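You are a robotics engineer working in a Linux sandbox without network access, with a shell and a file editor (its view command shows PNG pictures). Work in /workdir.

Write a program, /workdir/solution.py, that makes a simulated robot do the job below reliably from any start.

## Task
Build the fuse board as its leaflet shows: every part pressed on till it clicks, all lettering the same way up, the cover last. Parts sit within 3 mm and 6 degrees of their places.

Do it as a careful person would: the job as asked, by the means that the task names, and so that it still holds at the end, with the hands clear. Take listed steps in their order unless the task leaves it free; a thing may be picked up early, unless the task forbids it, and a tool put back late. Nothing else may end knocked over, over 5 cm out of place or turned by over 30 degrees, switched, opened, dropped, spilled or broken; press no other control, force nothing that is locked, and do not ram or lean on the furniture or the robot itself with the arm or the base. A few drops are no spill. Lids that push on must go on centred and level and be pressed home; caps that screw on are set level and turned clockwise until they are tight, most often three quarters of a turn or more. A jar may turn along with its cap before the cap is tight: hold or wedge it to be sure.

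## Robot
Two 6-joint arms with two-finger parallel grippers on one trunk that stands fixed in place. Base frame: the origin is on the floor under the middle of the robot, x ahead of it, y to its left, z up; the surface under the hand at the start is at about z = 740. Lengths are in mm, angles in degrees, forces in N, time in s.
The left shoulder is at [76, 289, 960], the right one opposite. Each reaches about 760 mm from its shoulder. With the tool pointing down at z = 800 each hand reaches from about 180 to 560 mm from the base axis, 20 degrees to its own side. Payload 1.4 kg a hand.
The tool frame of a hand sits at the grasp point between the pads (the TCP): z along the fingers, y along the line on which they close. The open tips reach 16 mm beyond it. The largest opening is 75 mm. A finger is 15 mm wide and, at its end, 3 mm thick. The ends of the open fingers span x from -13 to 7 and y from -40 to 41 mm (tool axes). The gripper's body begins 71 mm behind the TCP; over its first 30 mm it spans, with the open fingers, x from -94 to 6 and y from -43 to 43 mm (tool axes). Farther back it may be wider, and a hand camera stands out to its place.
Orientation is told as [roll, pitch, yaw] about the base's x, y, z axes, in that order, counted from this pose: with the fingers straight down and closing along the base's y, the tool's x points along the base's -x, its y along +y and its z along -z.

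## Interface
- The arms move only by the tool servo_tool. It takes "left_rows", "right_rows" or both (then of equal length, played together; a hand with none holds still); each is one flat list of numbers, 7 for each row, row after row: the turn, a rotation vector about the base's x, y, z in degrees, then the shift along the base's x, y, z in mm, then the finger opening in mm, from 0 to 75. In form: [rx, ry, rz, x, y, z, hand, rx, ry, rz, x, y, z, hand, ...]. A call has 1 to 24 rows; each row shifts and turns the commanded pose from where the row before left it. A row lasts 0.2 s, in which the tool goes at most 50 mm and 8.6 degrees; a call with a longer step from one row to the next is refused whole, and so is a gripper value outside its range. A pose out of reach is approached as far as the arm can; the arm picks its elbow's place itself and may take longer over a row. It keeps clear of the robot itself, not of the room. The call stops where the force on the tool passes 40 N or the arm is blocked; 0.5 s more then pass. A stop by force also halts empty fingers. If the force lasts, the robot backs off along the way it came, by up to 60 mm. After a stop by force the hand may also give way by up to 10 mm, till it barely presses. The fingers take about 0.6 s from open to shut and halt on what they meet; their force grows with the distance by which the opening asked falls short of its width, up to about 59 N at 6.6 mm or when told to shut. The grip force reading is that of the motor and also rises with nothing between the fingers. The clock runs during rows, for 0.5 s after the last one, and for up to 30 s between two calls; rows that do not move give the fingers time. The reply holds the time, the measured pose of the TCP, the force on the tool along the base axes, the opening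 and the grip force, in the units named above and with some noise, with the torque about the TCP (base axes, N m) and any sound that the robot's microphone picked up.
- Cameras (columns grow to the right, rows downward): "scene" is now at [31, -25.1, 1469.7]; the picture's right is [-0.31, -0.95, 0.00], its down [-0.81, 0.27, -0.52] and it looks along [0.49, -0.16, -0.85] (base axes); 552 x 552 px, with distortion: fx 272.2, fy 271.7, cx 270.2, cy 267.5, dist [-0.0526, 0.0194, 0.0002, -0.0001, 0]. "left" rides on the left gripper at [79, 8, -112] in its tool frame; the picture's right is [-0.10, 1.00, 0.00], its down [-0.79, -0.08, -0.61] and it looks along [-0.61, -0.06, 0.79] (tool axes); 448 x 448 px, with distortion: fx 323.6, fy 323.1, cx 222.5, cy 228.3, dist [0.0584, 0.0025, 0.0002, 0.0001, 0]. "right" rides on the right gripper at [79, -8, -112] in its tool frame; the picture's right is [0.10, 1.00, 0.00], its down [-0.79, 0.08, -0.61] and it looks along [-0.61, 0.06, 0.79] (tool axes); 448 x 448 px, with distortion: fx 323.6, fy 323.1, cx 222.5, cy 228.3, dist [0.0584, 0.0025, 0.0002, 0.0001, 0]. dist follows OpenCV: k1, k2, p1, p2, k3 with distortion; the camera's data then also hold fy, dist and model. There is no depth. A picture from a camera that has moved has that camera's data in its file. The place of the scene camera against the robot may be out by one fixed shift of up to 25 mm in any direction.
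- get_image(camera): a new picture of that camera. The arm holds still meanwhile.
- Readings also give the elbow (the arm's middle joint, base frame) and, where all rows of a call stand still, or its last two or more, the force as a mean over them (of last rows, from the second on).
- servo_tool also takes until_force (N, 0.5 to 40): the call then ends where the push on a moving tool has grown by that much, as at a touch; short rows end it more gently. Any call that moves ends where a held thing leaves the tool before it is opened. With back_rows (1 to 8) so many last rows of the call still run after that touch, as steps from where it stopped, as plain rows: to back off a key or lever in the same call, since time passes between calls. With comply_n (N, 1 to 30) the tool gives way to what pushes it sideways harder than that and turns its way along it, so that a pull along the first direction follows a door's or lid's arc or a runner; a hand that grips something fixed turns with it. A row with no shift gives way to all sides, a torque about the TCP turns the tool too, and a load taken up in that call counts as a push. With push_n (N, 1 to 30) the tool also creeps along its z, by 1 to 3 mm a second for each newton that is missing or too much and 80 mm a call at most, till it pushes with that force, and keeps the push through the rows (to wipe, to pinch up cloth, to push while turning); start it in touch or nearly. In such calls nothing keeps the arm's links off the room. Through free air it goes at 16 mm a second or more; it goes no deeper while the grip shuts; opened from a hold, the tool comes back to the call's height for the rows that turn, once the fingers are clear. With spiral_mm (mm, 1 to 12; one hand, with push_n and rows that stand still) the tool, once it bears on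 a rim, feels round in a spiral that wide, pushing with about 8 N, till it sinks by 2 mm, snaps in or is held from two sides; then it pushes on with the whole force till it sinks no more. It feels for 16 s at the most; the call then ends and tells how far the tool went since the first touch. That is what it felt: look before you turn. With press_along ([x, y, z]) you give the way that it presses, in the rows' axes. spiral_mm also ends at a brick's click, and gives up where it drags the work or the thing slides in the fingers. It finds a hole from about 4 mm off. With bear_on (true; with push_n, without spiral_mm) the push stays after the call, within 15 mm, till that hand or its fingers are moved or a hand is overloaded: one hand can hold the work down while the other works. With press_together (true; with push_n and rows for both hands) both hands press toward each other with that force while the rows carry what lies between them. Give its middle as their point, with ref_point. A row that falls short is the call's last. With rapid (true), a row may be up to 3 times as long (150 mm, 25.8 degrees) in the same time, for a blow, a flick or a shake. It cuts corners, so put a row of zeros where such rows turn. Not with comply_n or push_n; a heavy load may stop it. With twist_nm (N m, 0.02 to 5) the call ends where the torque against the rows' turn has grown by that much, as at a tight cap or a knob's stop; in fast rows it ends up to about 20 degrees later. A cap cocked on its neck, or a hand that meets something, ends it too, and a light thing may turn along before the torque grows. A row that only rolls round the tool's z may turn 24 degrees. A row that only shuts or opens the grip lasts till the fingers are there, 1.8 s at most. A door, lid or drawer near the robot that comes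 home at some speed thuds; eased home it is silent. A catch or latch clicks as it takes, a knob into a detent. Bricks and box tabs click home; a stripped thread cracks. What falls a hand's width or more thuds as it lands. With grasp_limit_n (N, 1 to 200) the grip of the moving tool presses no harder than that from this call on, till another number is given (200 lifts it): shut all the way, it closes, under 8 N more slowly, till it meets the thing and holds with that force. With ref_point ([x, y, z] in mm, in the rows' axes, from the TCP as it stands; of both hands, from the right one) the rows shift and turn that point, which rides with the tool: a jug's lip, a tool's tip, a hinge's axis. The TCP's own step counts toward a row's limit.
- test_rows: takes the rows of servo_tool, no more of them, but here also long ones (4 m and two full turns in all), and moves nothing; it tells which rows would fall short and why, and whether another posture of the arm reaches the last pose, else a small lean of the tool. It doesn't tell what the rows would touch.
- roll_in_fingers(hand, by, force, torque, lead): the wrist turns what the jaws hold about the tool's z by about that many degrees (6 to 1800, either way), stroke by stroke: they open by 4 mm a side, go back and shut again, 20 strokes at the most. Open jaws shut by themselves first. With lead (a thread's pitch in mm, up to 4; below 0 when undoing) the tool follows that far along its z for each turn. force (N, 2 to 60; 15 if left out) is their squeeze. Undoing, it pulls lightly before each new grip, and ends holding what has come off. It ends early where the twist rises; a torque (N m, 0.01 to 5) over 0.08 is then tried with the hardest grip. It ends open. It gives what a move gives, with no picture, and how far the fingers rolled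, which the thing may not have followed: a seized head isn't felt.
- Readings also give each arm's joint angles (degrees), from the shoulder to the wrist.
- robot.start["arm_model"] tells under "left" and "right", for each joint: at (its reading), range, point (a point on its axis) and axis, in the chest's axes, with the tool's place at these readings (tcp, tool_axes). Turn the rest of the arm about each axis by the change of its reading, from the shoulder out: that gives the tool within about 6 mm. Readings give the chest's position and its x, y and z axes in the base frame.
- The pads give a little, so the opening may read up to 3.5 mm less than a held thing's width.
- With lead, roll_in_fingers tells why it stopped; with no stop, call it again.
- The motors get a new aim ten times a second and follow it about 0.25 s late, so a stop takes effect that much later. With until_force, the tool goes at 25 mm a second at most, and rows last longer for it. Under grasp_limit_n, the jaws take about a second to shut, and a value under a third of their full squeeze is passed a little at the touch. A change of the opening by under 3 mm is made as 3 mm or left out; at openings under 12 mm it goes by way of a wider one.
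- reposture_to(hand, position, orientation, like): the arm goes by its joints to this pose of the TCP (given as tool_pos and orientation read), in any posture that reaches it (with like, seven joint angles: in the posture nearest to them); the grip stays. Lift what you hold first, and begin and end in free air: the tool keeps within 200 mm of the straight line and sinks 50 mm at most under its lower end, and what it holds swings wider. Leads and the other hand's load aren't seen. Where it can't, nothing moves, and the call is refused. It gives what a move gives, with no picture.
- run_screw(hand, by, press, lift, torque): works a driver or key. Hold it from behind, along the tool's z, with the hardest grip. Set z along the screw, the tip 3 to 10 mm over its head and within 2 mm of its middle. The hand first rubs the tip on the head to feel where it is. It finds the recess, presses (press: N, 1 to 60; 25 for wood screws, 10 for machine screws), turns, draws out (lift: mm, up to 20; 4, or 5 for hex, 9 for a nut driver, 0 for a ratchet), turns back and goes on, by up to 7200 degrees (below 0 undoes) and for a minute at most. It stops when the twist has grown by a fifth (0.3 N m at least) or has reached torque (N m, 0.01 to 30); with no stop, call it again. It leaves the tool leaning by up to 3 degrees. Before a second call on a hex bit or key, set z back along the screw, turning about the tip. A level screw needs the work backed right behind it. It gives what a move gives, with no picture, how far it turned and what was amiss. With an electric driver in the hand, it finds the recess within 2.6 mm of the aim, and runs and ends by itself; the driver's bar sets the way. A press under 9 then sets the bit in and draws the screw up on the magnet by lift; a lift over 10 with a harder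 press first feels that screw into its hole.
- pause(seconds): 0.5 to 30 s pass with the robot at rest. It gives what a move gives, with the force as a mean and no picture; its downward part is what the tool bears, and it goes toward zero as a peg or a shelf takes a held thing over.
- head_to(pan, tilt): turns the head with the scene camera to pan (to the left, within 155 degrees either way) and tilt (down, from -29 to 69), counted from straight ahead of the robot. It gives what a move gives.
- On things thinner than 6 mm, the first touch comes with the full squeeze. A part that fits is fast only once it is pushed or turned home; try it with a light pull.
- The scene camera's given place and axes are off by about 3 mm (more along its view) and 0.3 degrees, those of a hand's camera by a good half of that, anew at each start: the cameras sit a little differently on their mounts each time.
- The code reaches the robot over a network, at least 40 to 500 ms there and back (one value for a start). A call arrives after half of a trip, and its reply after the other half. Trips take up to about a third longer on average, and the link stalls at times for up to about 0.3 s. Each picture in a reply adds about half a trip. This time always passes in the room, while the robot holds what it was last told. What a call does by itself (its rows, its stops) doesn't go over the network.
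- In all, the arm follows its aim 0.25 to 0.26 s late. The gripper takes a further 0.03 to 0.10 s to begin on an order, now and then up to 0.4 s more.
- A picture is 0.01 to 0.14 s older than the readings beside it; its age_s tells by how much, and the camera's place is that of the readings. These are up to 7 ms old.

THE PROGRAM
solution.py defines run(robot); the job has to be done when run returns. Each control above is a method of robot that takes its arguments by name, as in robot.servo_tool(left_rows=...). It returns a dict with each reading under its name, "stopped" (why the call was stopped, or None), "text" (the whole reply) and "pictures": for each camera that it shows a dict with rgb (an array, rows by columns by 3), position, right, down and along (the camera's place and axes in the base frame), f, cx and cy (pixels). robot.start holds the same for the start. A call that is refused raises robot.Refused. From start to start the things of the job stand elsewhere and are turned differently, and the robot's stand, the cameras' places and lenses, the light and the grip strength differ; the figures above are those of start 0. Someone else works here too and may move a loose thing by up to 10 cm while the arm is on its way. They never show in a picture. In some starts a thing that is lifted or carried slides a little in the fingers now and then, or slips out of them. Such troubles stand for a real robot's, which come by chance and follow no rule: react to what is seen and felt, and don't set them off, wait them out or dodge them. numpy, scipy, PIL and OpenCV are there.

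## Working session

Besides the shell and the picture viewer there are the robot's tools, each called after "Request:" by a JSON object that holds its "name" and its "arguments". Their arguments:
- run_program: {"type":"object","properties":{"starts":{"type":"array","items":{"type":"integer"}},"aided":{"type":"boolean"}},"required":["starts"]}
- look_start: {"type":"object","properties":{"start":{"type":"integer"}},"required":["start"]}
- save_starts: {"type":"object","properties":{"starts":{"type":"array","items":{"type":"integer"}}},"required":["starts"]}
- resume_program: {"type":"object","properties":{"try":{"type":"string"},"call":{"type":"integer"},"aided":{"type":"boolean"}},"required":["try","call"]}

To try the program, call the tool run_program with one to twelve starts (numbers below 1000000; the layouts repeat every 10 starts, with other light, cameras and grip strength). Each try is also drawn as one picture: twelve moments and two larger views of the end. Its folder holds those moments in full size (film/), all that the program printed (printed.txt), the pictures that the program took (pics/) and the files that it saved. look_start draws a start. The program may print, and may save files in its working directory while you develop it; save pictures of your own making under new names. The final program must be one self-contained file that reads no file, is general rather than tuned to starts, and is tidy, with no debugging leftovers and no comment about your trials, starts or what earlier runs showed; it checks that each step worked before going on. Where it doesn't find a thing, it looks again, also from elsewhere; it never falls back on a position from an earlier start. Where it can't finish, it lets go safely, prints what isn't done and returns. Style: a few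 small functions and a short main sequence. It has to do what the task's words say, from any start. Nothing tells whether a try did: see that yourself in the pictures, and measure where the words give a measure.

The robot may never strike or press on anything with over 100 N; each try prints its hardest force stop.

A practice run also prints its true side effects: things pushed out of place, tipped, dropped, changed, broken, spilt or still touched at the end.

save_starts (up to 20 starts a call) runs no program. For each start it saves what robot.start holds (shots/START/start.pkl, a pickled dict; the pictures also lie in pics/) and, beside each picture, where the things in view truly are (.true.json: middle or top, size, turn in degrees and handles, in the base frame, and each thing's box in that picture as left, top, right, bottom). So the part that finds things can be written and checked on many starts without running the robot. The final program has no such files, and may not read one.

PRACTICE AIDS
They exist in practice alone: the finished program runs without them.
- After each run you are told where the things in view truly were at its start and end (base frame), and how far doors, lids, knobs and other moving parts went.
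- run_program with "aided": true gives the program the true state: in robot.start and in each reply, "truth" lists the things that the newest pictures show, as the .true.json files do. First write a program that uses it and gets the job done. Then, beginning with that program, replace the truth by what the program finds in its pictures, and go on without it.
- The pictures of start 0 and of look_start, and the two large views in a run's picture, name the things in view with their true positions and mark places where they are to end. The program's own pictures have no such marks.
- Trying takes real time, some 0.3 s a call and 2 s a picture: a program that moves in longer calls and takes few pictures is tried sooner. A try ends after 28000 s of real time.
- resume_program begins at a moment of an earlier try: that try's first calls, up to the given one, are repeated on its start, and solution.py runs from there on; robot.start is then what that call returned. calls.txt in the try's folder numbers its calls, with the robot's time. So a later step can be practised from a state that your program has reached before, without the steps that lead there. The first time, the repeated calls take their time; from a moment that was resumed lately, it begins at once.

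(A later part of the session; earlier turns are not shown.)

```bash
cd /workdir; cat src/a_geom.py src/b_model.py
```

```text
"""Builds the fuse board.

The head camera finds the things on the table. A planner chooses grasps and, where a part lies on its
side or too far off, places to put it down on the way. Each grasp and each fit is steered by matching
a model of the thing to the hand camera's picture. A part is hooked into its place and pressed till it clicks.
"""
import itertools
from collections import Counter, namedtuple

import cv2
import numpy as np
from numpy.linalg import inv, norm
from scipy.optimize import least_squares
from scipy.spatial.transform import Rotation

TABLE = 740.0
UP = np.array([0, 0, 1.0])


class Trouble(Exception):
    """A step did not work; look again and try anew."""


# ---------------------------------------------------------------- poses (4 x 4, mm and degrees)

def rot(*vector):
    return Rotation.from_rotvec(vector, degrees=True).as_matrix()


def rotvec(R):
    return Rotation.from_matrix(R).as_rotvec(degrees=True)


def pose(place=(0, 0, 0), R=np.eye(3)):
    T = np.eye(4)
    T[:3, :3], T[:3, 3] = R, place
    return T


def apply(T, points):
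    return points @ np.swapaxes(T[..., :3, :3], -1, -2) + (T[:3, 3] if T.ndim == 2 else T[..., None, :3, 3])


def unit(v):
    return v / np.maximum(norm(v, axis=-1, keepdims=True), 1e-9)


def raised(T, height):
    return pose((0, 0, height)) @ T


def backed(tool, way):
    return tool @ pose((0, 0, -way))


def nudged(T, change, about):
    """T shifted by change[:3] and turned by change[3:] about a point."""
    R = rot(*change[3:])
    return pose(about - R @ about + change[:3], R) @ T


def apart(A, B):
    return norm(B[:3, 3] - A[:3, 3]), norm(rotvec(B[:3, :3] @ A[:3, :3].T))


def between(A, B, share):
    turn = rotvec(B[:3, :3] @ A[:3, :3].T)
    return pose(A[:3, 3] + share * (B[:3, 3] - A[:3, 3]), rot(*share * turn) @ A[:3, :3])


# ---------------------------------------------------------------- the arms' kinematics

SIDES = ('right', 'left')
DOWN = np.diag([-1.0, 1, -1])
SHOULDER = {'left': np.array([60, 300, 960.0]), 'right': np.array([60, -300, 960.0])}
SENSE = {'left': np.array([-1, 1, 1, 1, -1, -1]), 'right': np.ones(6)}
ZERO = np.array([0, 0, 90, 90, 90, 0])
LOW, HIGH = np.array([-148, -88, 2, -88, 2, -118]), np.array([173, 118, 175, 88, 178, 118])
AXES = np.array([(0, 0, 1), (0, 1, 0), (0, 1, 0), (0, 1, 0), (-1, 0, 0), (0, 0, -1)])
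LINKS = [(0, 0, 0), (20, 0, 0), (0, 0, 264), (245, 0, 60), (0, 0, -74), (0, 0, 0)]
STAND_CORNER = (162, 440, 853)
HAND_BALLS = np.array([(85, 0, -120, 21), (-44, 0, -170, 45), (-44, 0, -87, 54), (-73, 47, -61, 27), (-73, -47, -61, 27),
                       (-13, 24, -37, 45), (-13, -24, -37, 45)], float)
WRIST = np.array([-44, 0, -166.3])

# How far each arm's joints (6 angles) and shoulder (a shift) truly stand from their readings; learnt on the job.
NO_ERROR = np.zeros(9)
ERRORS = {'left': NO_ERROR, 'right': NO_ERROR}


def chain(side, q, error=None):
    """The frames of the six joints and of the tool."""
    error = ERRORS[side] if error is None else error
    turns = Rotation.from_rotvec(AXES * ((q + error[:6] - ZERO) * SENSE[side])[:, None], degrees=True).as_matrix()
    frames = [pose(SHOULDER[side] + error[6:])]
    for link, turn in zip(LINKS, turns):
        frames.append(frames[-1] @ pose(link, turn))
    return frames[1:] + [frames[-1] @ pose(-DOWN @ WRIST, DOWN)]


def tool_at(side, q, error=None):
    return chain(side, q, error)[-1]


def joints_for(side, T, error=None):
    """Joint angles for tool poses; nan where they are out of reach."""
    R, error = T[..., :3, :3], ERRORS[side] if error is None else error
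    x, y, z = np.moveaxis(T[..., :3, 3] + R @ WRIST - SHOULDER[side] - error[6:], -1, 0)
    swing = np.arctan2(y, x)
    c, s, M = np.cos(swing)[..., None], np.sin(swing)[..., None], R @ DOWN
    out, across = c * M[..., 0, :] + s * M[..., 1, :], c * M[..., 1, :] - s * M[..., 0, :]
    pitch = np.arctan2(out[..., 2], M[..., 2, 2])
    r, z = np.hypot(x, y) - 20 + 74 * np.sin(pitch), z + 74 * np.cos(pitch)
    upper, fore = 264, np.hypot(245, 60)
    bend = (r * r + z * z - upper ** 2 - fore ** 2) / (2 * upper * fore)
    bend = np.arccos(np.where(abs(bend) <= 1, bend, np.nan))
    shoulder = np.arctan2(r, z) - np.arctan2(fore * np.sin(bend), upper + fore * np.cos(bend))
    elbow = bend - np.arctan2(245, 60)
    angles = [swing, shoulder, elbow, pitch - shoulder - elbow,
              np.arcsin(np.clip(across[..., 2], -1, 1)), -np.arctan2(across[..., 0], across[..., 1])]
    return ZERO + SENSE[side] * np.degrees(np.stack(angles, -1)) - error[:6]


def leeway(side, T):
    """Roughly the degrees left to a joint's limit, to the stretched elbow or to the robot's own stand."""
    q, balls = joints_for(side, T), apply(T, HAND_BALLS[:, :3])
    balls[..., 1] = abs(balls[..., 1])
    stand = np.minimum(norm(np.maximum(0, balls - STAND_CORNER), axis=-1), norm(balls[..., :2] - (60, 300), axis=-1) - 45)
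    room = np.min([(q - LOW).min(-1), (HIGH - q).min(-1), (q[..., 2] - 22) / 2, (stand - HAND_BALLS[:, 3]).min(-1) / 4], 0)
    return np.where(np.isnan(room), -99, room)
from a_geom import *
# ---------------------------------------------------------------- models of the things and of the hand

# Log brightness, greenness and warmth, counted from the table's.
COLOURS = dict(table=(0, 0, 0), white=(.4, -.095, 0), back=(-.05, -.11, -.035), rail=(0, -.07, .06),
               black=(-.9, -.1, -.01), grey=(-.25, -.1, -.03), yellow=(0, .22, .5), blue=(-.35, -.14, -.4),
               green=(-.3, .38, -.05), red=(-.45, -.45, .4), brass=(-.1, .1, .38))
NAMES, TINTS = list(COLOURS), np.array(list(COLOURS.values()))
CORNERS = np.array(list(itertools.product((0, 1), repeat=3)))


def box(x, y, z, colour, mirror=''):
    """Boxes from three ranges (a number n stands for -n to n), with their mirror images."""
    spans = np.array([(-s, s) if np.isscalar(s) else s for s in (x, y, z)], float)
    signs = itertools.product(*[(1, -1) if a in mirror else (1,) for a in 'xyz'])
    return [(np.sort(spans * np.array(s)[:, None]), colour) for s in signs]


def shifted(boxes, by):
    return [(spans + np.array(by)[:, None], colour) for spans, colour in boxes]


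def spread(low, high, step):
    counts = np.maximum(1, np.round((high - low) / step)).astype(int)
    ticks = [a + (b - a) * (np.arange(n) + .5) / n for a, b, n in zip(low, high, counts)]
    return np.stack(np.meshgrid(*ticks), -1).reshape(-1, len(low))


def edge_points(low, high, step):
    """Points on a box's edges: each with the edge's direction and the way out of the box."""
    for along, corner in itertools.product(range(3), CORNERS):
        if corner[along] == 0 and high[along] - low[along] >= 4 and (corner | (high - low > .3)).all():
            way, start = np.eye(3)[along], np.where(corner, high, low)
            for p in spread(start + way, start + way * (high[along] - low[along] - 1), step):
                yield p, way, (2 * corner - 1) * (1 - way)


class Shape:
    """A thing's form and colours, made of boxes."""

    def __init__(self, boxes, step):
        self.boxes = boxes
        self.low, self.high = np.array([b[0] for b in boxes]).transpose(2, 0, 1)
        self.colour = np.array([NAMES.index(b[1]) for b in boxes])
        self.bounds = np.array([self.low.min(0), self.high.max(0)])
        self.mid, self.size = self.bounds.mean(0), norm(np.ptp(self.bounds, axis=0))
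        self.corners = np.where(CORNERS, self.high[:, None], self.low[:, None])
        edges = np.array([e for lo, hi in zip(self.low, self.high) for e in edge_points(lo, hi, step)])
        self.points, self.ways, _ = edges[~self.holds(edges[:, 0], -.3)].transpose(1, 0, 2)
        outline = [point for point, _, _ in edge_points(*self.bounds, 20)]
        self.bulk = np.vstack([outline, np.where(CORNERS, *self.bounds), spread(*self.bounds, 35)])

    def holds(self, points, grown=0.0):
        points = points[..., None, :]
        return ((points > self.low - grown) & (points < self.high + grown)).all(-1).any(-1)

    def cast(self, T, rays, shrunk=0.0):
        """Distance, colour and normal where rays from the origin meet the shape at T."""
        eye, ways = inv(T)[:3, 3], rays @ T[:3, :3]
        rate = (1 / np.where(abs(ways) < 1e-9, 1e-9, ways)).T.astype(np.float32)[:, :, None]
        a, b = ((side - eye).T.astype(np.float32)[:, None] * rate for side in (self.low + shrunk, self.high - shrunk))
        near = np.minimum(a, b)
        far = near.max(0)
        far[(far > np.maximum(a, b).min(0)) | (far < 0)] = np.inf
        ray, first = np.arange(len(rays)), far.argmin(1)
        face = near[:, ray, first].argmax(0)
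        return far[ray, first], self.colour[first], T[:3, :3].T[face] * -np.sign(rate[face, ray])

    def resting(self, rest, spots, yaws):
        """Poses with the face that `rest` turns down on the table and the middle over the spots."""
        T = np.tile(np.eye(4), (len(spots), 1, 1))
        T[:, :3, :3] = Rotation.from_rotvec(np.outer(yaws, (0, 0, 1)), degrees=True).as_matrix() @ rest
        T[:, :2, 3] = spots - T[:, :2, :3] @ self.mid
        T[:, 2, 3] = TABLE - (self.corners @ rest[2]).min()
        return T

    def settled(self, T):
        """The resting pose nearest to T."""
        up = np.round(T[2, :3] / abs(T[2, :3]).max() * .51)
        rest = Rotation.align_vectors([(0, 0, 1), (1, 0, 0)], [up, np.roll(up, 1)])[0].as_matrix()
        return self.resting(rest, apply(T, self.mid)[None, :2], [rotvec(T[:3, :3] @ rest.T)[2]])[0]


def back_boxes():
    holder = box(31.4, (6.6, 9.4), (4, 9.6), 'back', 'y') + box((28.7, 31.4), 9.4, (4, 9.6), 'back', 'x')
    lines = [b for x in (-54, -18, 0, 18, 36, 54, 72) for b in shifted(box(.6, (4.4, 8.5), .05, 'grey', 'y'), (x, -54.1, 4.15))]
    return (box(109, 81, (0, 4), 'back') + box((104, 109), 81, (0, 12), 'back', 'x') + box(109, (76, 81), (0, 12), 'back', 'y')
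            + box((102.5, 106), 77.2, (4, 17.3), 'back', 'x') + box(106, (74.4, 77.2), (4, 17.3), 'back', 'y')
            + box((91, 98), 19.4, (4, 23.6), 'back', 'x') + box(91, 12.7, (4, 4.3), 'rail')
            + box(91, (12.7, 17.6), (4, 10.5), 'rail', 'y') + box(89.8, (-62.6, -45.6), (4, 4.1), 'white') + lines
            + shifted(holder, (-45, 60, 0)) + shifted(holder, (45, 60, 0)))


def module_boxes(width, colour):
    x = width / 2
    return (box(x, 41, (5, 44), 'white') + box(x, (18, 41), (0, 5), 'white', 'y') + box(x, 22.5, (44, 66), 'white')
            + box(x - 2.7, (-15.5, -3.6), (66, 69), colour) + box(x - 3, (-17.6, -12.7), (69, 76), colour)
            + box(x - 2, (14.2, 20.2), (66, 66.2), colour))


def bar_boxes(colour):
    screws = [b for x in (4.2, 12.7, 21.1) for b in box((x - 2.6, x + 2.6), 2.6, (28, 28.4), 'rail', 'x')]
    return box(28, 6, (0, 20), colour) + box(25.9, 3.5, (20, 28), 'brass') + screws


def cover_boxes():
    return (box(109, (23.2, 81), (44.5, 47), 'white', 'y') + box((90.4, 109), 81, (44.5, 47), 'white', 'x')
            + box(109, (78.5, 81), (0, 47), 'white', 'y') + box((106.5, 109), 81, (0, 47), 'white', 'x')
            + box(29.2, (50.5, 55.6), (47, 63), 'grey', 'y') + box((99.6, 104.6), 21.3, (47, 63), 'grey', 'x'))


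def leaflet_boxes():
    return [b for k in range(10) for b in box(210, (30 * k, 30 * k + 30), (0, 3), 'white')]


# A finger's sections from tip to root: z, x from, x to, thickness (tool axes).
FINGER = [(17, -6, 6, 3), (11, -10, 6, 4), (5, -14, 7, 5), (-8, -22, 7, 7), (-26, -36, 7, 13), (-46, -52, 7, 21),
          (-66, -66, 7, 30)]
# The corners of a fingertip's outline as its hand's camera sees it: x, thickness, z.
TIP = np.array([(7, 11.2, -24), (7, 5.5, -6), (6, 2.9, 15.5), (6, 0, 15.5), (-3.1, 0, 16), (-8.2, 0, 12), (-23.5, 0, -8),
                (-34.1, 0, -26)])
CAMERA = np.array([79, 0, -112])
BODY = np.vstack([np.stack(np.meshgrid(*ticks), -1).reshape(-1, 3) for ticks in (
    [(-94, 6), range(-45, 46, 18), (-71,)], [(-74, -54, -34, -14), (-45, 45), (-71,)], [(-94, -44, 6), (-45, 0, 45), (-101,)],
    [(-84, -4), (-36, 0, 36), (-135,)], [(70, 88), (-18, 0, 18), (-107,)])])


def finger_points(opening):
    """The corners of the fingers' sections: finger, section, corner, xyz."""
    return np.array([[[(x, k * (opening / 2 + y), z) for x in (x0, x1) for y in (0, thick)]
                      for z, x0, x1, thick in FINGER] for k in (-1, 1)], float)


def hand_points(opening):
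    return np.vstack([finger_points(opening).reshape(-1, 3), BODY])


class Grasp:
    """A tool pose in a thing's frame, with the fingertips at `centre`."""

    def __init__(self, shape, hold, angle, flip):
        centre, axis, self.width, self.cost = hold
        self.axis, self.angle = axis, angle
        R = {'x': rot(0, 0, 90), 'y': np.eye(3), 'z': rot(-90, 0, 0)}[axis] @ rot(0, angle, 0) @ rot(0, 0, flip) @ DOWN
        way, tips = R[:, 2], apply(pose(centre, R), np.array([(-6, 0, 6), (6, 0, 6)]))
        beyond = (tips - np.where(way > 0, shape.bounds[1] - 2, shape.bounds[0] + 2)) / np.where(abs(way) > .48, way, np.inf)
        self.T = backed(pose(centre, R), 11 + max(0, beyond.max()))
        self.opening = min(75, self.width + 16)
        self.points = apply(self.T, hand_points(self.opening))
        self.clear = not shape.holds(self.points, 1).any()


class Touch:
    """A tool pose in a thing's frame, with the shut fingertips on its top."""
    opening = cost = 0

    def __init__(self, thing, heading, lean):
        top = pose((*thing.spot, 2 * thing.middle[2] - TABLE), rot(0, 0, heading) @ rot(0, lean, 0) @ DOWN)
        self.T = inv(thing.T) @ backed(top, 17)
        self.points = apply(self.T, hand_points(0))


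class Kind:
    """A sort of thing: its shape, its weight, the faces it may rest on and the ways to hold it."""

    def __init__(self, name, boxes, step, weight=0, rests=((0, 0, 0),), holds=(), yaws=range(0, 360, 15)):
        self.name, self.shape, self.weight, self.yaws = name, Shape(boxes, step), weight, yaws
        self.rests = [rot(*r) for r in rests]
        every = [Grasp(self.shape, h, a, f) for h in holds for a in np.arange(-150, 151, 7.5) for f in (0, 180)]
        self.grasps, self.failed = [g for g in every if g.clear], []

    def dislike(self, grasps):
        """An extra cost, by arm and grasp, for what is like a grasp that has failed."""
        costs = np.zeros((len(SIDES), len(grasps)))
        for side, failed in self.failed:
            costs[SIDES.index(side)] += [2 * (apart(g.T, failed.T)[1] < 20) for g in grasps]
        return costs


def module(name, width, colour):
    holds = [((width / 9, 0, 57), 'y', 45, 0), ((5, 0, 60), 'y', 45, 1), ((0, 0, 54), 'x', width, .6), ((0, 33, 22), 'z', 44, 2), ((0, -33, 22), 'z', 44, 2),
             ((0, 28, 32), 'x', width, 1.5), ((0, -28, 32), 'x', width, 1.5)]
    return Kind(name, module_boxes(width, colour), 2, width / 18, [(0, 0, 0), (0, -90, 0), (0, 90, 0)], holds)


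def bar(name, colour):
    holds = [((0, 0, 15), 'x', 56, 0), ((0, 0, 18.5), 'x', 56, 1), ((0, 0, 15), 'y', 12, 0), ((0, 0, 14.2), 'z', 28.4, 1)]
    return Kind(name, bar_boxes(colour), 1.5, .5, [(0, 0, 0), (90, 0, 0)], holds)


RAIL = [((0, 0, 11.6), 'y', 35, 0)]
BACK = Kind('back', back_boxes(), 4, 2.5, holds=RAIL)
COVER = Kind('cover', cover_boxes(), 4, 1.5, holds=[((0, y, 56), 'y', 5, 0) for y in (-53, 53)], yaws=range(0, 180, 10))
LEAFLET = Kind('leaflet', leaflet_boxes(), 12, rests=[(61, 0, 0)], yaws=range(-130, -49, 10))
NEUTRAL, EARTH = bar('blue neutral bar', 'blue'), bar('green earth bar', 'green')
MAIN, FAULT = module('main isolator', 35.6, 'red'), module('fault current breaker', 35.6, 'grey')
B25, B20, B16, B6 = (module(c + ' breaker', 17.6, c) for c in ('yellow', 'blue', 'black', 'green'))

BARS, BREAKERS = (NEUTRAL, EARTH), (B25, B20, B16, B6)
SMALL = (MAIN, FAULT, *BREAKERS, *BARS)

# The leaflet's steps: each part and its place in the back's frame (x along the rail, y toward the holders).
STEPS = [(NEUTRAL, (-45, 60, 4)), (EARTH, (45, 60, 4)), (MAIN, (-72, 0, 5.3)), (FAULT, (-36, 0, 5.3)),
         (B25, (-9, 0, 5.3)), (B20, (9, 0, 5.3)), (B16, (27, 0, 5.3)), (B16, (45, 0, 5.3)),
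         (B6, (63, 0, 5.3)), (B6, (81, 0, 5.3)), (COVER, (0, 0, 12))]


class Thing:
    def __init__(self, kind, T):
        self.kind, self.shape, self.T = kind, kind.shape, T

    @property
    def middle(self):
        return apply(self.T, self.shape.mid)

    @property
    def spot(self):
        return self.middle[:2]

    @property
    def height(self):
        """How far it is above the place where it would rest on the table."""
        return self.middle[2] - apply(self.shape.settled(self.T), self.shape.mid)[2]

    @property
    def perched(self):
        return self.height > 5

    def covers(self, spot):
        """Whether the middle of another thing on the table can't be at a spot."""
        point = apply(inv(self.T), np.r_[spot, self.middle[2]])
        return norm(spot - self.spot) < 22 or (abs(point - self.shape.mid) < np.ptp(self.shape.bounds, axis=0) / 2 - 10).all()
```

```bash
cd /workdir; cat src/c_vision.py src/d_find.py
```

```text
from b_model import *
# ---------------------------------------------------------------- pictures and fitting a shape to their edges

CONTRAST = np.array([1, 3, 1.5], np.float32)
MOUNT_SHIFTS = spread(np.full(3, -6.25), np.full(3, 6.25), .5)


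class View:
    """An undistorted picture as log brightness, greenness and warmth."""

    def __init__(self, picture):
        self.focal = np.array([picture['f'], picture.get('fy', picture['f'])])
        self.centre, self.size = np.array([picture['cx'], picture['cy']]), np.array(picture['rgb'].shape[1::-1])
        lens = np.vstack([np.column_stack([np.diag(self.focal), self.centre]), (0, 0, 1)])
        source, _ = cv2.initUndistortRectifyMap(lens, np.array(picture.get('dist', np.zeros(5)), float), None, lens,
                                                tuple(self.size), cv2.CV_32FC2)
        rgb = cv2.remap(np.array(picture['rgb']), source, None, cv2.INTER_CUBIC, borderMode=cv2.BORDER_REPLICATE)
        r, g, b = cv2.split(np.log(np.float32(rgb) + 10))
        self.tints = cv2.merge([.3 * r + .5 * g + .2 * b, g - (r + b) / 2, (r - b) / 2])
        u, _, v = np.linalg.svd(np.column_stack([picture['right'], picture['down'], picture['along']]))
        self.T, self.slopes = pose(picture['position'], u @ v), {}
        self.free = ((source > 6) & (source < self.size - 7)).all(-1)

    def hide_hand(self, tool, opening):
        hand = np.zeros(self.free.shape, np.uint8)
        hand[325:] = 1
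        for finger in self.project(tool, finger_points(opening)):
            for sections in zip(finger, finger[1:]):
                cv2.fillConvexPoly(hand, cv2.convexHull(np.int32(np.vstack(sections).round())), 1)
        self.free, self.slopes = self.free & (cv2.dilate(hand, np.ones((7, 7))) == 0), {}

    def pixels(self, points):
        return points[..., :2] / np.maximum(points[..., 2:], 1) * self.focal + self.centre

    def project(self, T, points):
        return self.pixels(apply(inv(self.T) @ T, points))

    def rays(self, pixels):
        return unit(np.concatenate([(pixels - self.centre) / self.focal, np.ones(pixels.shape[:-1] + (1,))], -1))

    def spots(self, pixels, height):
        """Where the rays of pixels meet a level."""
        rays = self.rays(pixels) @ self.T[:3, :3].T
        return self.T[:2, 3] + rays[..., :2] * (height - self.T[2, 3]) / rays[..., 2:]

    def at(self, image, pixels):
        index = np.clip(pixels.round(), 0, self.size - 1).astype(int)
        return image[index[..., 1], index[..., 0]]

    def gradient(self, blur):
        if blur not in self.slopes:
            smooth = np.dstack([cv2.GaussianBlur(self.tints[..., 0], (0, 0), blur),
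                                cv2.GaussianBlur(self.tints[..., 1:], (0, 0), max(blur, 1.2))]) * CONTRAST
            self.slopes[blur] = [cv2.Sobel(smooth, -1, *d, scale=max(blur, 1) / 8) * self.free[..., None]
                                 for d in ((1, 0), (0, 1))]
        return self.slopes[blur]


def mount_votes(view, tool, opening):
    """For each shift of a hand's camera, how well the fingertips' outlines then lie on edges from dark to light."""
    corners = np.array([(TIP + (0, opening / 2, 0)) * (1, k, 1) for k in (-1, 1)])
    corners[0] = corners[0, ::-1]
    points = np.linspace(corners[:, :-1], corners[:, 1:], 9)
    normals = unit(np.diff(view.project(tool, points), axis=0)[::2]).reshape(-1, 2)[:, ::-1] * (-1, 1)
    pixels = np.float32(view.project(tool, points[1::2].reshape(-1, 3) - MOUNT_SHIFTS[:, None]))
    gx, gy = (cv2.remap(g[..., 0], pixels, None, cv2.INTER_LINEAR) for g in view.gradient(.8))
    return np.sqrt((gx * normals[:, 0] + gy * normals[:, 1]).clip(0) + .01).mean(1)


def colour_steps(view, scene, pixels, normals):
    """The change of tint that the shapes should show across pixels, and whether its sign of brightness is sure."""
    rays = view.rays(np.vstack([pixels + .9 * normals, pixels - .9 * normals]))
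    depth, colour, facing = np.full(len(rays), 1e4), np.zeros(len(rays), int), np.tile(view.T[2, :3], (len(rays), 1))
    for shape, T in scene:
        hit = shape.cast(T, rays)
        nearer = hit[0] < depth
        depth[nearer], colour[nearer], facing[nearer] = (h[nearer] for h in hit)
    lit = TINTS[colour] - np.outer(1 - np.clip(facing @ view.T[2, :3], 0, 1), (.6, 0, 0))
    step, gap, turn, outline = (np.subtract(*np.split(a, 2)) for a in (lit * CONTRAST, depth, facing, np.sign(colour)))
    bend = (abs(turn).sum(1) > .5) | (abs(gap) > 4)
    sure = (abs(step[:, 0]) > .4) & (outline == 0)
    step[:, 0] = np.where(sure, step[:, 0], np.where(outline, .4, .3 * bend + abs(step[:, 0])))
    return step, sure


def thinned(index, most):
    return index if len(index) <= most else index[np.linspace(0, len(index) - 1, most).astype(int)]


def ranked(fits):
    return sorted(fits, key=lambda fit: -fit[0])


def bell(steps, width):
    return np.exp(-.5 * (steps / width) ** 2)


class Guess:
    """A pose, and how far it may be off along and about the axes of a frame."""

    def __init__(self, T, frame, doubt):
        self.T, self.frame, self.certainty = T, frame, np.array(doubt, float) ** -2

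    def moved(self, change):
        return self.frame @ pose(change[:3], rot(*change[3:])) @ inv(self.frame) @ self.T

    def surprise(self, change):
        return change ** 2 @ self.certainty * .004


class Edges:
    """The points on a shape's edges that a view should show, and the search for them in the picture."""

    def __init__(self, view, shape, T, others=(), most=600):
        scene = [(s, inv(view.T) @ U) for s, U in [(shape, T), *others]]
        points, ways = apply(scene[0][1], shape.points), shape.ways @ scene[0][1][:3, :3].T
        shown = thinned(np.flatnonzero((points[:, 2] > 30) & view.at(view.free, view.pixels(points))), 5 * most)
        for s, U in scene:
            shown = shown[s.cast(U, unit(points[shown]), .05)[0] > norm(points[shown], axis=1) - .6]
        pixels = view.pixels(points[shown])
        normals = unit(view.pixels(points[shown] + ways[shown]) - pixels)[:, ::-1] * (-1, 1)
        step, sure = colour_steps(view, scene, pixels, normals)
        kept = thinned(np.flatnonzero(norm(step, axis=1) > .15), most)
        self.view, self.points, self.sure = view, shape.points[shown[kept]], sure[kept]
        self.normals, self.step = np.float32(normals[kept]), np.float32(unit(step[kept]))
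        # Edges that crowd together, or that run the way of many others, count for less.
        gaps, alike = np.float32(pixels[kept] - pixels[kept, None]), abs(self.normals @ self.normals.T) ** 8
        crowd = (alike * bell(norm(gaps, axis=-1), 5) * bell(np.einsum('ijk,ik->ij', gaps, self.normals), 1.5)).sum(1)
        weight = np.minimum(norm(step[kept], axis=1), .6 + .5 * norm(step[kept, 1:], axis=1)) * 4 / crowd
        self.vote = weight / np.sqrt(alike @ weight + 5)
        self.vote /= self.vote.sum() + 1

    def place(self, guess, change):
        """The points' pixels under a change of pose, and how fast each part of the change moves them across."""
        pixels, *varied = (self.view.project(guess.moved(change + d), self.points) for d in .01 * np.eye(7, 6, -1))
        return pixels, ((np.array(varied) - pixels) * self.normals).sum(-1) / .01

    def answer(self, pixels, blur):
        """How well, and how strongly, the picture shows each edge at the pixels tried for it."""
        gx, gy = (cv2.remap(g, np.float32(pixels), None, cv2.INTER_LINEAR) for g in self.view.gradient(blur))
        across = gx * self.normals[:, :1, None] + gy * self.normals[:, 1:, None]
        across[~self.sure, :, 0] = abs(across[~self.sure, :, 0])
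        strength = np.einsum('ijk,ik->ij', across, self.step)
        return strength / np.sqrt(np.einsum('ijk,ijk->ij', gx, gx) + np.einsum('ijk,ijk->ij', gy, gy) + .0012), strength

    def peaks(self, pixels, reach):
        """Steps across the edges, and the votes of the picture's edges that lie at them."""
        steps = np.arange(-reach, reach + .1, .5)
        likeness, strength = self.answer(pixels[:, None] + steps[:, None] * self.normals[:, None], .8)
        peak = strength >= cv2.dilate(strength, np.ones((1, 5)))
        return steps, peak * likeness ** 2 * np.sqrt(np.clip(strength / .1, 0, 1.5)) * self.vote[:, None]

    def score(self, T):
        steps, votes = self.peaks(self.view.project(T, self.points), 3)
        return (votes @ bell(steps, .8)).sum()

    def slides(self, guess, span):
        """The likeliest changes of pose, found by sliding the edges over the picture by up to `span` pixels."""
        (pixels, rates), ticks = self.place(guess, np.zeros(6)), np.arange(-span, span + 1, 2.0)
        grid = np.stack(np.meshgrid(ticks, ticks), -1)
        scores = (self.vote @ self.answer(pixels[:, None] + grid.reshape(-1, 2), 2)[0]).reshape(len(ticks), -1)
        tops = scores >= cv2.dilate(scores, np.ones((5, 5)))
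        solver = inv(rates @ rates.T + len(pixels) * np.diag(guess.certainty)) @ rates @ self.normals
        return [solver @ slide for slide in grid[tops][np.argsort(-scores[tops])[:3]]]

    def anneal(self, guess, change, reach):
        """The change of pose near the given one that gets the most votes, by a search from coarse to fine."""
        pixels, rates = self.place(guess, change)
        steps, votes = self.peaks(pixels, 2 * reach)
        rng, tries, rows = np.random.default_rng(0), np.zeros((1, 6)), np.arange(len(votes)) * len(steps)
        for blur in np.geomspace(reach / 2, .6, 8):
            scatter = inv(rates @ rates.T / len(votes) * 4 / blur ** 2 + np.diag(guess.certainty))
            tries = np.vstack([tries, rng.choice(tries, 1200) + rng.multivariate_normal(np.zeros(6), scatter, 1200)])
            soft = votes @ bell(steps - steps[:, None], max(.8, .6 * blur))
            columns = np.clip(2 * (tries @ rates - steps[0]) + .5, 0, len(steps) - 1).astype(int)
            tries = tries[np.argsort(guess.surprise(change + tries) - soft.take(rows + columns).sum(1))[:40]]
        return change + tries[0]

    def refine(self, guess, change):
        """The change of pose after pulling the edges onto the nearest ones in the picture."""
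        pixels, rates = self.place(guess, change)
        (steps, votes), more = self.peaks(pixels, 4), np.zeros(6)
        for blur in (1.2, 1, .8, .7, .7, .7):
            pull = 200 * votes * bell(steps - (more @ rates)[:, None], blur)
            more = np.linalg.solve(rates * pull.sum(1) @ rates.T + np.diag(guess.certainty),
                                   rates @ pull @ steps - guess.certainty * change)
        return change + more


def match(view, shape, guess, span, others=()):
    """The score (about 0.6 if good, under 0.25 if not) and pose of the best fit within `span` pixels of the guess."""
    first, fits = Edges(view, shape, guess.T, others, 250), [(0, guess.T)]
    if len(first.points) >= 12:
        for start in first.slides(guess, span) if span > 10 else [np.zeros(6)]:
            change = first.anneal(guess, start, min(span, 10))
            edges = Edges(view, shape, guess.moved(change), others, 500)
            if len(edges.points) >= 12:
                change = edges.refine(guess, edges.anneal(guess, change, 4))
                fits.append((edges.score(guess.moved(change)) - guess.surprise(change), guess.moved(change)))
    return ranked(fits)[0]
from c_vision import *
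# ---------------------------------------------------------------- finding things by their colours

MIDDLE = np.array([400, -170])
MARKER = Shape(box(25, 25, 25, 'white'), 30)
FACES = [rot(*r) for r in ((0, 0, 0), (0, 90, 0), (0, -90, 0), (90, 0, 0), (-90, 0, 0), (180, 0, 0))]


class Paint:
    """For each colour, how much more each pixel of a view looks like it than like the bare table."""

    def __init__(self, view):
        tints = cv2.GaussianBlur(view.tints, (0, 0), .6)
        light, green, warm = cv2.split(tints)
        plain = tints[view.free & (light > 3.8) & (abs(green - .1) < .04) & (abs(warm) < .2)]
        if len(plain) < 1000:
            raise Trouble('the table is not in view')
        tints -= np.float32([np.percentile(plain[:, 0], 75), *np.median(plain[:, 1:], 0)])
        maps = []
        for tint in np.float32(TINTS):
            darker, hue = tint[0] - tints[..., 0], tint[1:]
            share = np.clip(tints[..., 1:] @ hue / (hue @ hue + 1e-6), .55, 1.3)
            off = (tints[..., 1:] - share[..., None] * hue) / (np.float32((.025, .06)) + .1 * norm(hue))
            maps.append(bell(norm(off, axis=-1), 1) * bell(np.maximum(darker / 1.1, -darker / max(.35, 2 * norm(hue))), 1))
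        self.view, self.table, self.light = view, maps[0] > .25, tints[..., 0]
        self.maps = (np.array(maps) - maps[0]) * view.free
        self.maps[0] = (np.minimum(3 * maps[0], 1.5) - .5) * view.free
        self.taken, self.shaded = np.zeros(self.table.shape, np.uint8), tints[..., 0] < -.9
        self.lit = np.uint8((maps[0] > .6) & (tints[..., 0] > -.4))

    def top(self):
        """The pixels within the table's outline."""
        lit = np.argwhere(cv2.morphologyEx(self.lit, cv2.MORPH_OPEN, np.ones((5, 5))))[:, ::-1]
        spots = self.view.spots(lit, TABLE)
        near = norm(spots - MIDDLE, axis=1) < 700
        near &= spots[:, 0] > np.percentile(spots[near, 0], 2) - 10
        return cv2.fillConvexPoly(np.zeros_like(self.lit), cv2.convexHull(np.int32(lit[near])), 1)

    def claim(self, shape, T):
        """Takes the pixels of a thing that is known out of the search."""
        for corners in self.view.project(T, shape.corners):
            cv2.fillConvexPoly(self.taken, cv2.convexHull(np.int32(corners.round())), 1)
        self.maps[:, self.taken > 0] = 0

    def dim(self):
        """Lets all that is dim and grey count as bare ground."""
        plain = (self.light < .1) & (self.maps[NAMES.index('yellow'):].max(0) < .3)
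        self.maps[0] = np.maximum(self.maps[0], np.where(plain, 1, -.5) * self.view.free)
        self.maps[1] *= np.clip(6 * (self.light - .05), -1, 1)

    def slide(self, shape, T, span, fine, evenness=.4):
        """The best score and pose of a shape that is shifted over the table by up to `span`."""
        view = self.view
        outline = view.project(T, shape.bulk)
        low, high = outline.min(0), outline.max(0)
        pitch = max(1, np.sqrt(np.prod(high - low)) / fine)
        ring = 1 + fine // 14
        grid = np.stack(np.meshgrid(*(np.arange(a - ring * pitch, b + ring * pitch, pitch) for a, b in zip(low, high))), -1)
        depth, colour, _ = shape.cast(inv(view.T) @ T, view.rays(grid.reshape(-1, 2)))
        inside = np.isfinite(depth)
        around = cv2.dilate(np.uint8(inside).reshape(grid.shape[:2]), np.ones((2 * ring + 1,) * 2)).ravel() > inside
        colour, used = colour * inside, inside | around
        weight = np.where(inside, (np.bincount(colour)[colour] + 8.0) ** -evenness, 0)
        weight = (.7 * weight / (weight.sum() + 1e-9) + .3 * around / (around.sum() + 1))[used]
        middle, ticks = apply(T, shape.mid), np.linspace(-span, span, 2 * int(np.ceil(span * fine / shape.size)) + 1)
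        shifts = np.stack(np.meshgrid(ticks, ticks, [0]), -1).reshape(-1, 3)
        slides = view.project(pose(middle), shifts) - view.project(pose(), middle)
        places = np.int32(grid.reshape(-1, 2)[used].round())[:, None] + np.int32(slides.round())
        columns, rows = (np.clip(places[..., k], 0, view.size[k] - 1) for k in (0, 1))
        scores = weight @ self.maps.take((colour[used, None] * view.size[1] + rows) * view.size[0] + columns)
        return scores.max(), pose(shifts[scores.argmax()]) @ T

    def search(self, kind, spot, span, rests=(), height=0):
        """Scores and poses of a kind near a spot: for each face it may rest on and each yaw that does well."""
        found, spots = [], np.tile(spot, (len(kind.yaws), 1))
        for rest in rests or kind.rests:
            tries = [self.slide(kind.shape, T, span, 14) for T in raised(kind.shape.resting(rest, spots, kind.yaws), height)]
            scores = np.array([score for score, _ in tries])
            tops = np.flatnonzero((scores >= np.roll(scores, 1)) & (scores >= np.roll(scores, -1)))
            found += [tries[k] for k in tops[np.argsort(-scores[tops])[:2]]]
        return found

    def polish(self, shape, T):
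        middle = apply(T, shape.mid)
        turned = (nudged(T, np.r_[0, 0, 0, 0, 0, turn], middle) for turn in (-8, -4, 0, 4, 8))
        return ranked(self.slide(shape, U, shape.size / 12, 30) for U in turned)[0]


def find(paint, kind):
    """The score and pose of a big thing in the head camera's picture."""
    spots = spread(np.array([170, -640]), np.array([850, 330]), 150)
    found = [fit for spot in spots for fit in paint.search(kind, spot, 80)]
    found = [paint.polish(kind.shape, T) for _, T in ranked(found)[:6]]
    return paint.polish(kind.shape, ranked(found)[0][1])


def blobs(paint):
    """Spots on the table where the head camera's picture shows something small, the likeliest first."""
    loose = np.float32(~paint.table & (paint.taken == 0)) * paint.top()
    likely = cv2.GaussianBlur(paint.maps[1:].max(0) * loose, (0, 0), 3) - cv2.GaussianBlur(loose, (0, 0), 16)
    rows, columns = np.nonzero((likely >= cv2.dilate(likely, np.ones((9, 9)))) & (likely > .12))
    spots = paint.view.spots(np.column_stack([columns, rows]), TABLE + 25)
    outside = np.maximum(norm(spots - MIDDLE, axis=1) - 480, spots[:, 1] - 200).clip(0)
    return [spot for _, spot in ranked(zip(likely[rows, columns] - outside / 200, spots)) if norm(spot - MIDDLE) < 600]


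def judge(paint, kind, guess, span):
    """The score by edges and colours, the pose and the kind of a thing near a guess."""
    edges, T = match(paint.view, kind.shape, guess, span)
    odd = (Thing(kind, T).height / 50) ** 2 * (kind in SMALL) + .08 * (kind in BREAKERS and T[2, 2] < .5)
    return (edges + paint.slide(kind.shape, T, 0, 80, .85)[0]) / 2 - odd, T, kind


def identify(paint, kinds, spot, span, known=()):
    """The score, pose and kind of the thing that a hand's camera shows near a spot, other than the known ones."""
    found = [(*paint.polish(kind.shape, T), kind) for kind in kinds for _, T in ranked(paint.search(kind, spot, span))[:3]]
    found = ranked(fit for fit in found if not any(other.covers(Thing(fit[2], fit[1]).spot) for other in known))
    fits = [judge(paint, kind, Guess(T, pose(apply(T, kind.shape.mid)), (10, 10, 7, 2.5, 2.5, 4)), 8)
            for rough, T, kind in found if rough > found[0][0] - .2]
    return ranked(fits + [(0, None, None)])[0]


def rummage(paint, kind, spot):
    """The score and pose of a part that may lie any way up, and on top of other things."""
    paint.dim()
    found = [ranked(paint.search(kind, spot, 75, FACES, height))[:7] for height in (10, 45)]
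    fits = []
    for _, T in (paint.polish(kind.shape, T) for _, T in found[0] + found[1]):
        for doubt in (10, 5):
            edges, T = match(paint.view, kind.shape, Guess(T, pose(apply(T, kind.shape.mid)), np.full(6, doubt)), doubt + 3)
        fits.append(((edges + paint.slide(kind.shape, T, 0, 80, .85)[0]) / 2, T))
    return ranked(fits)[0]
```

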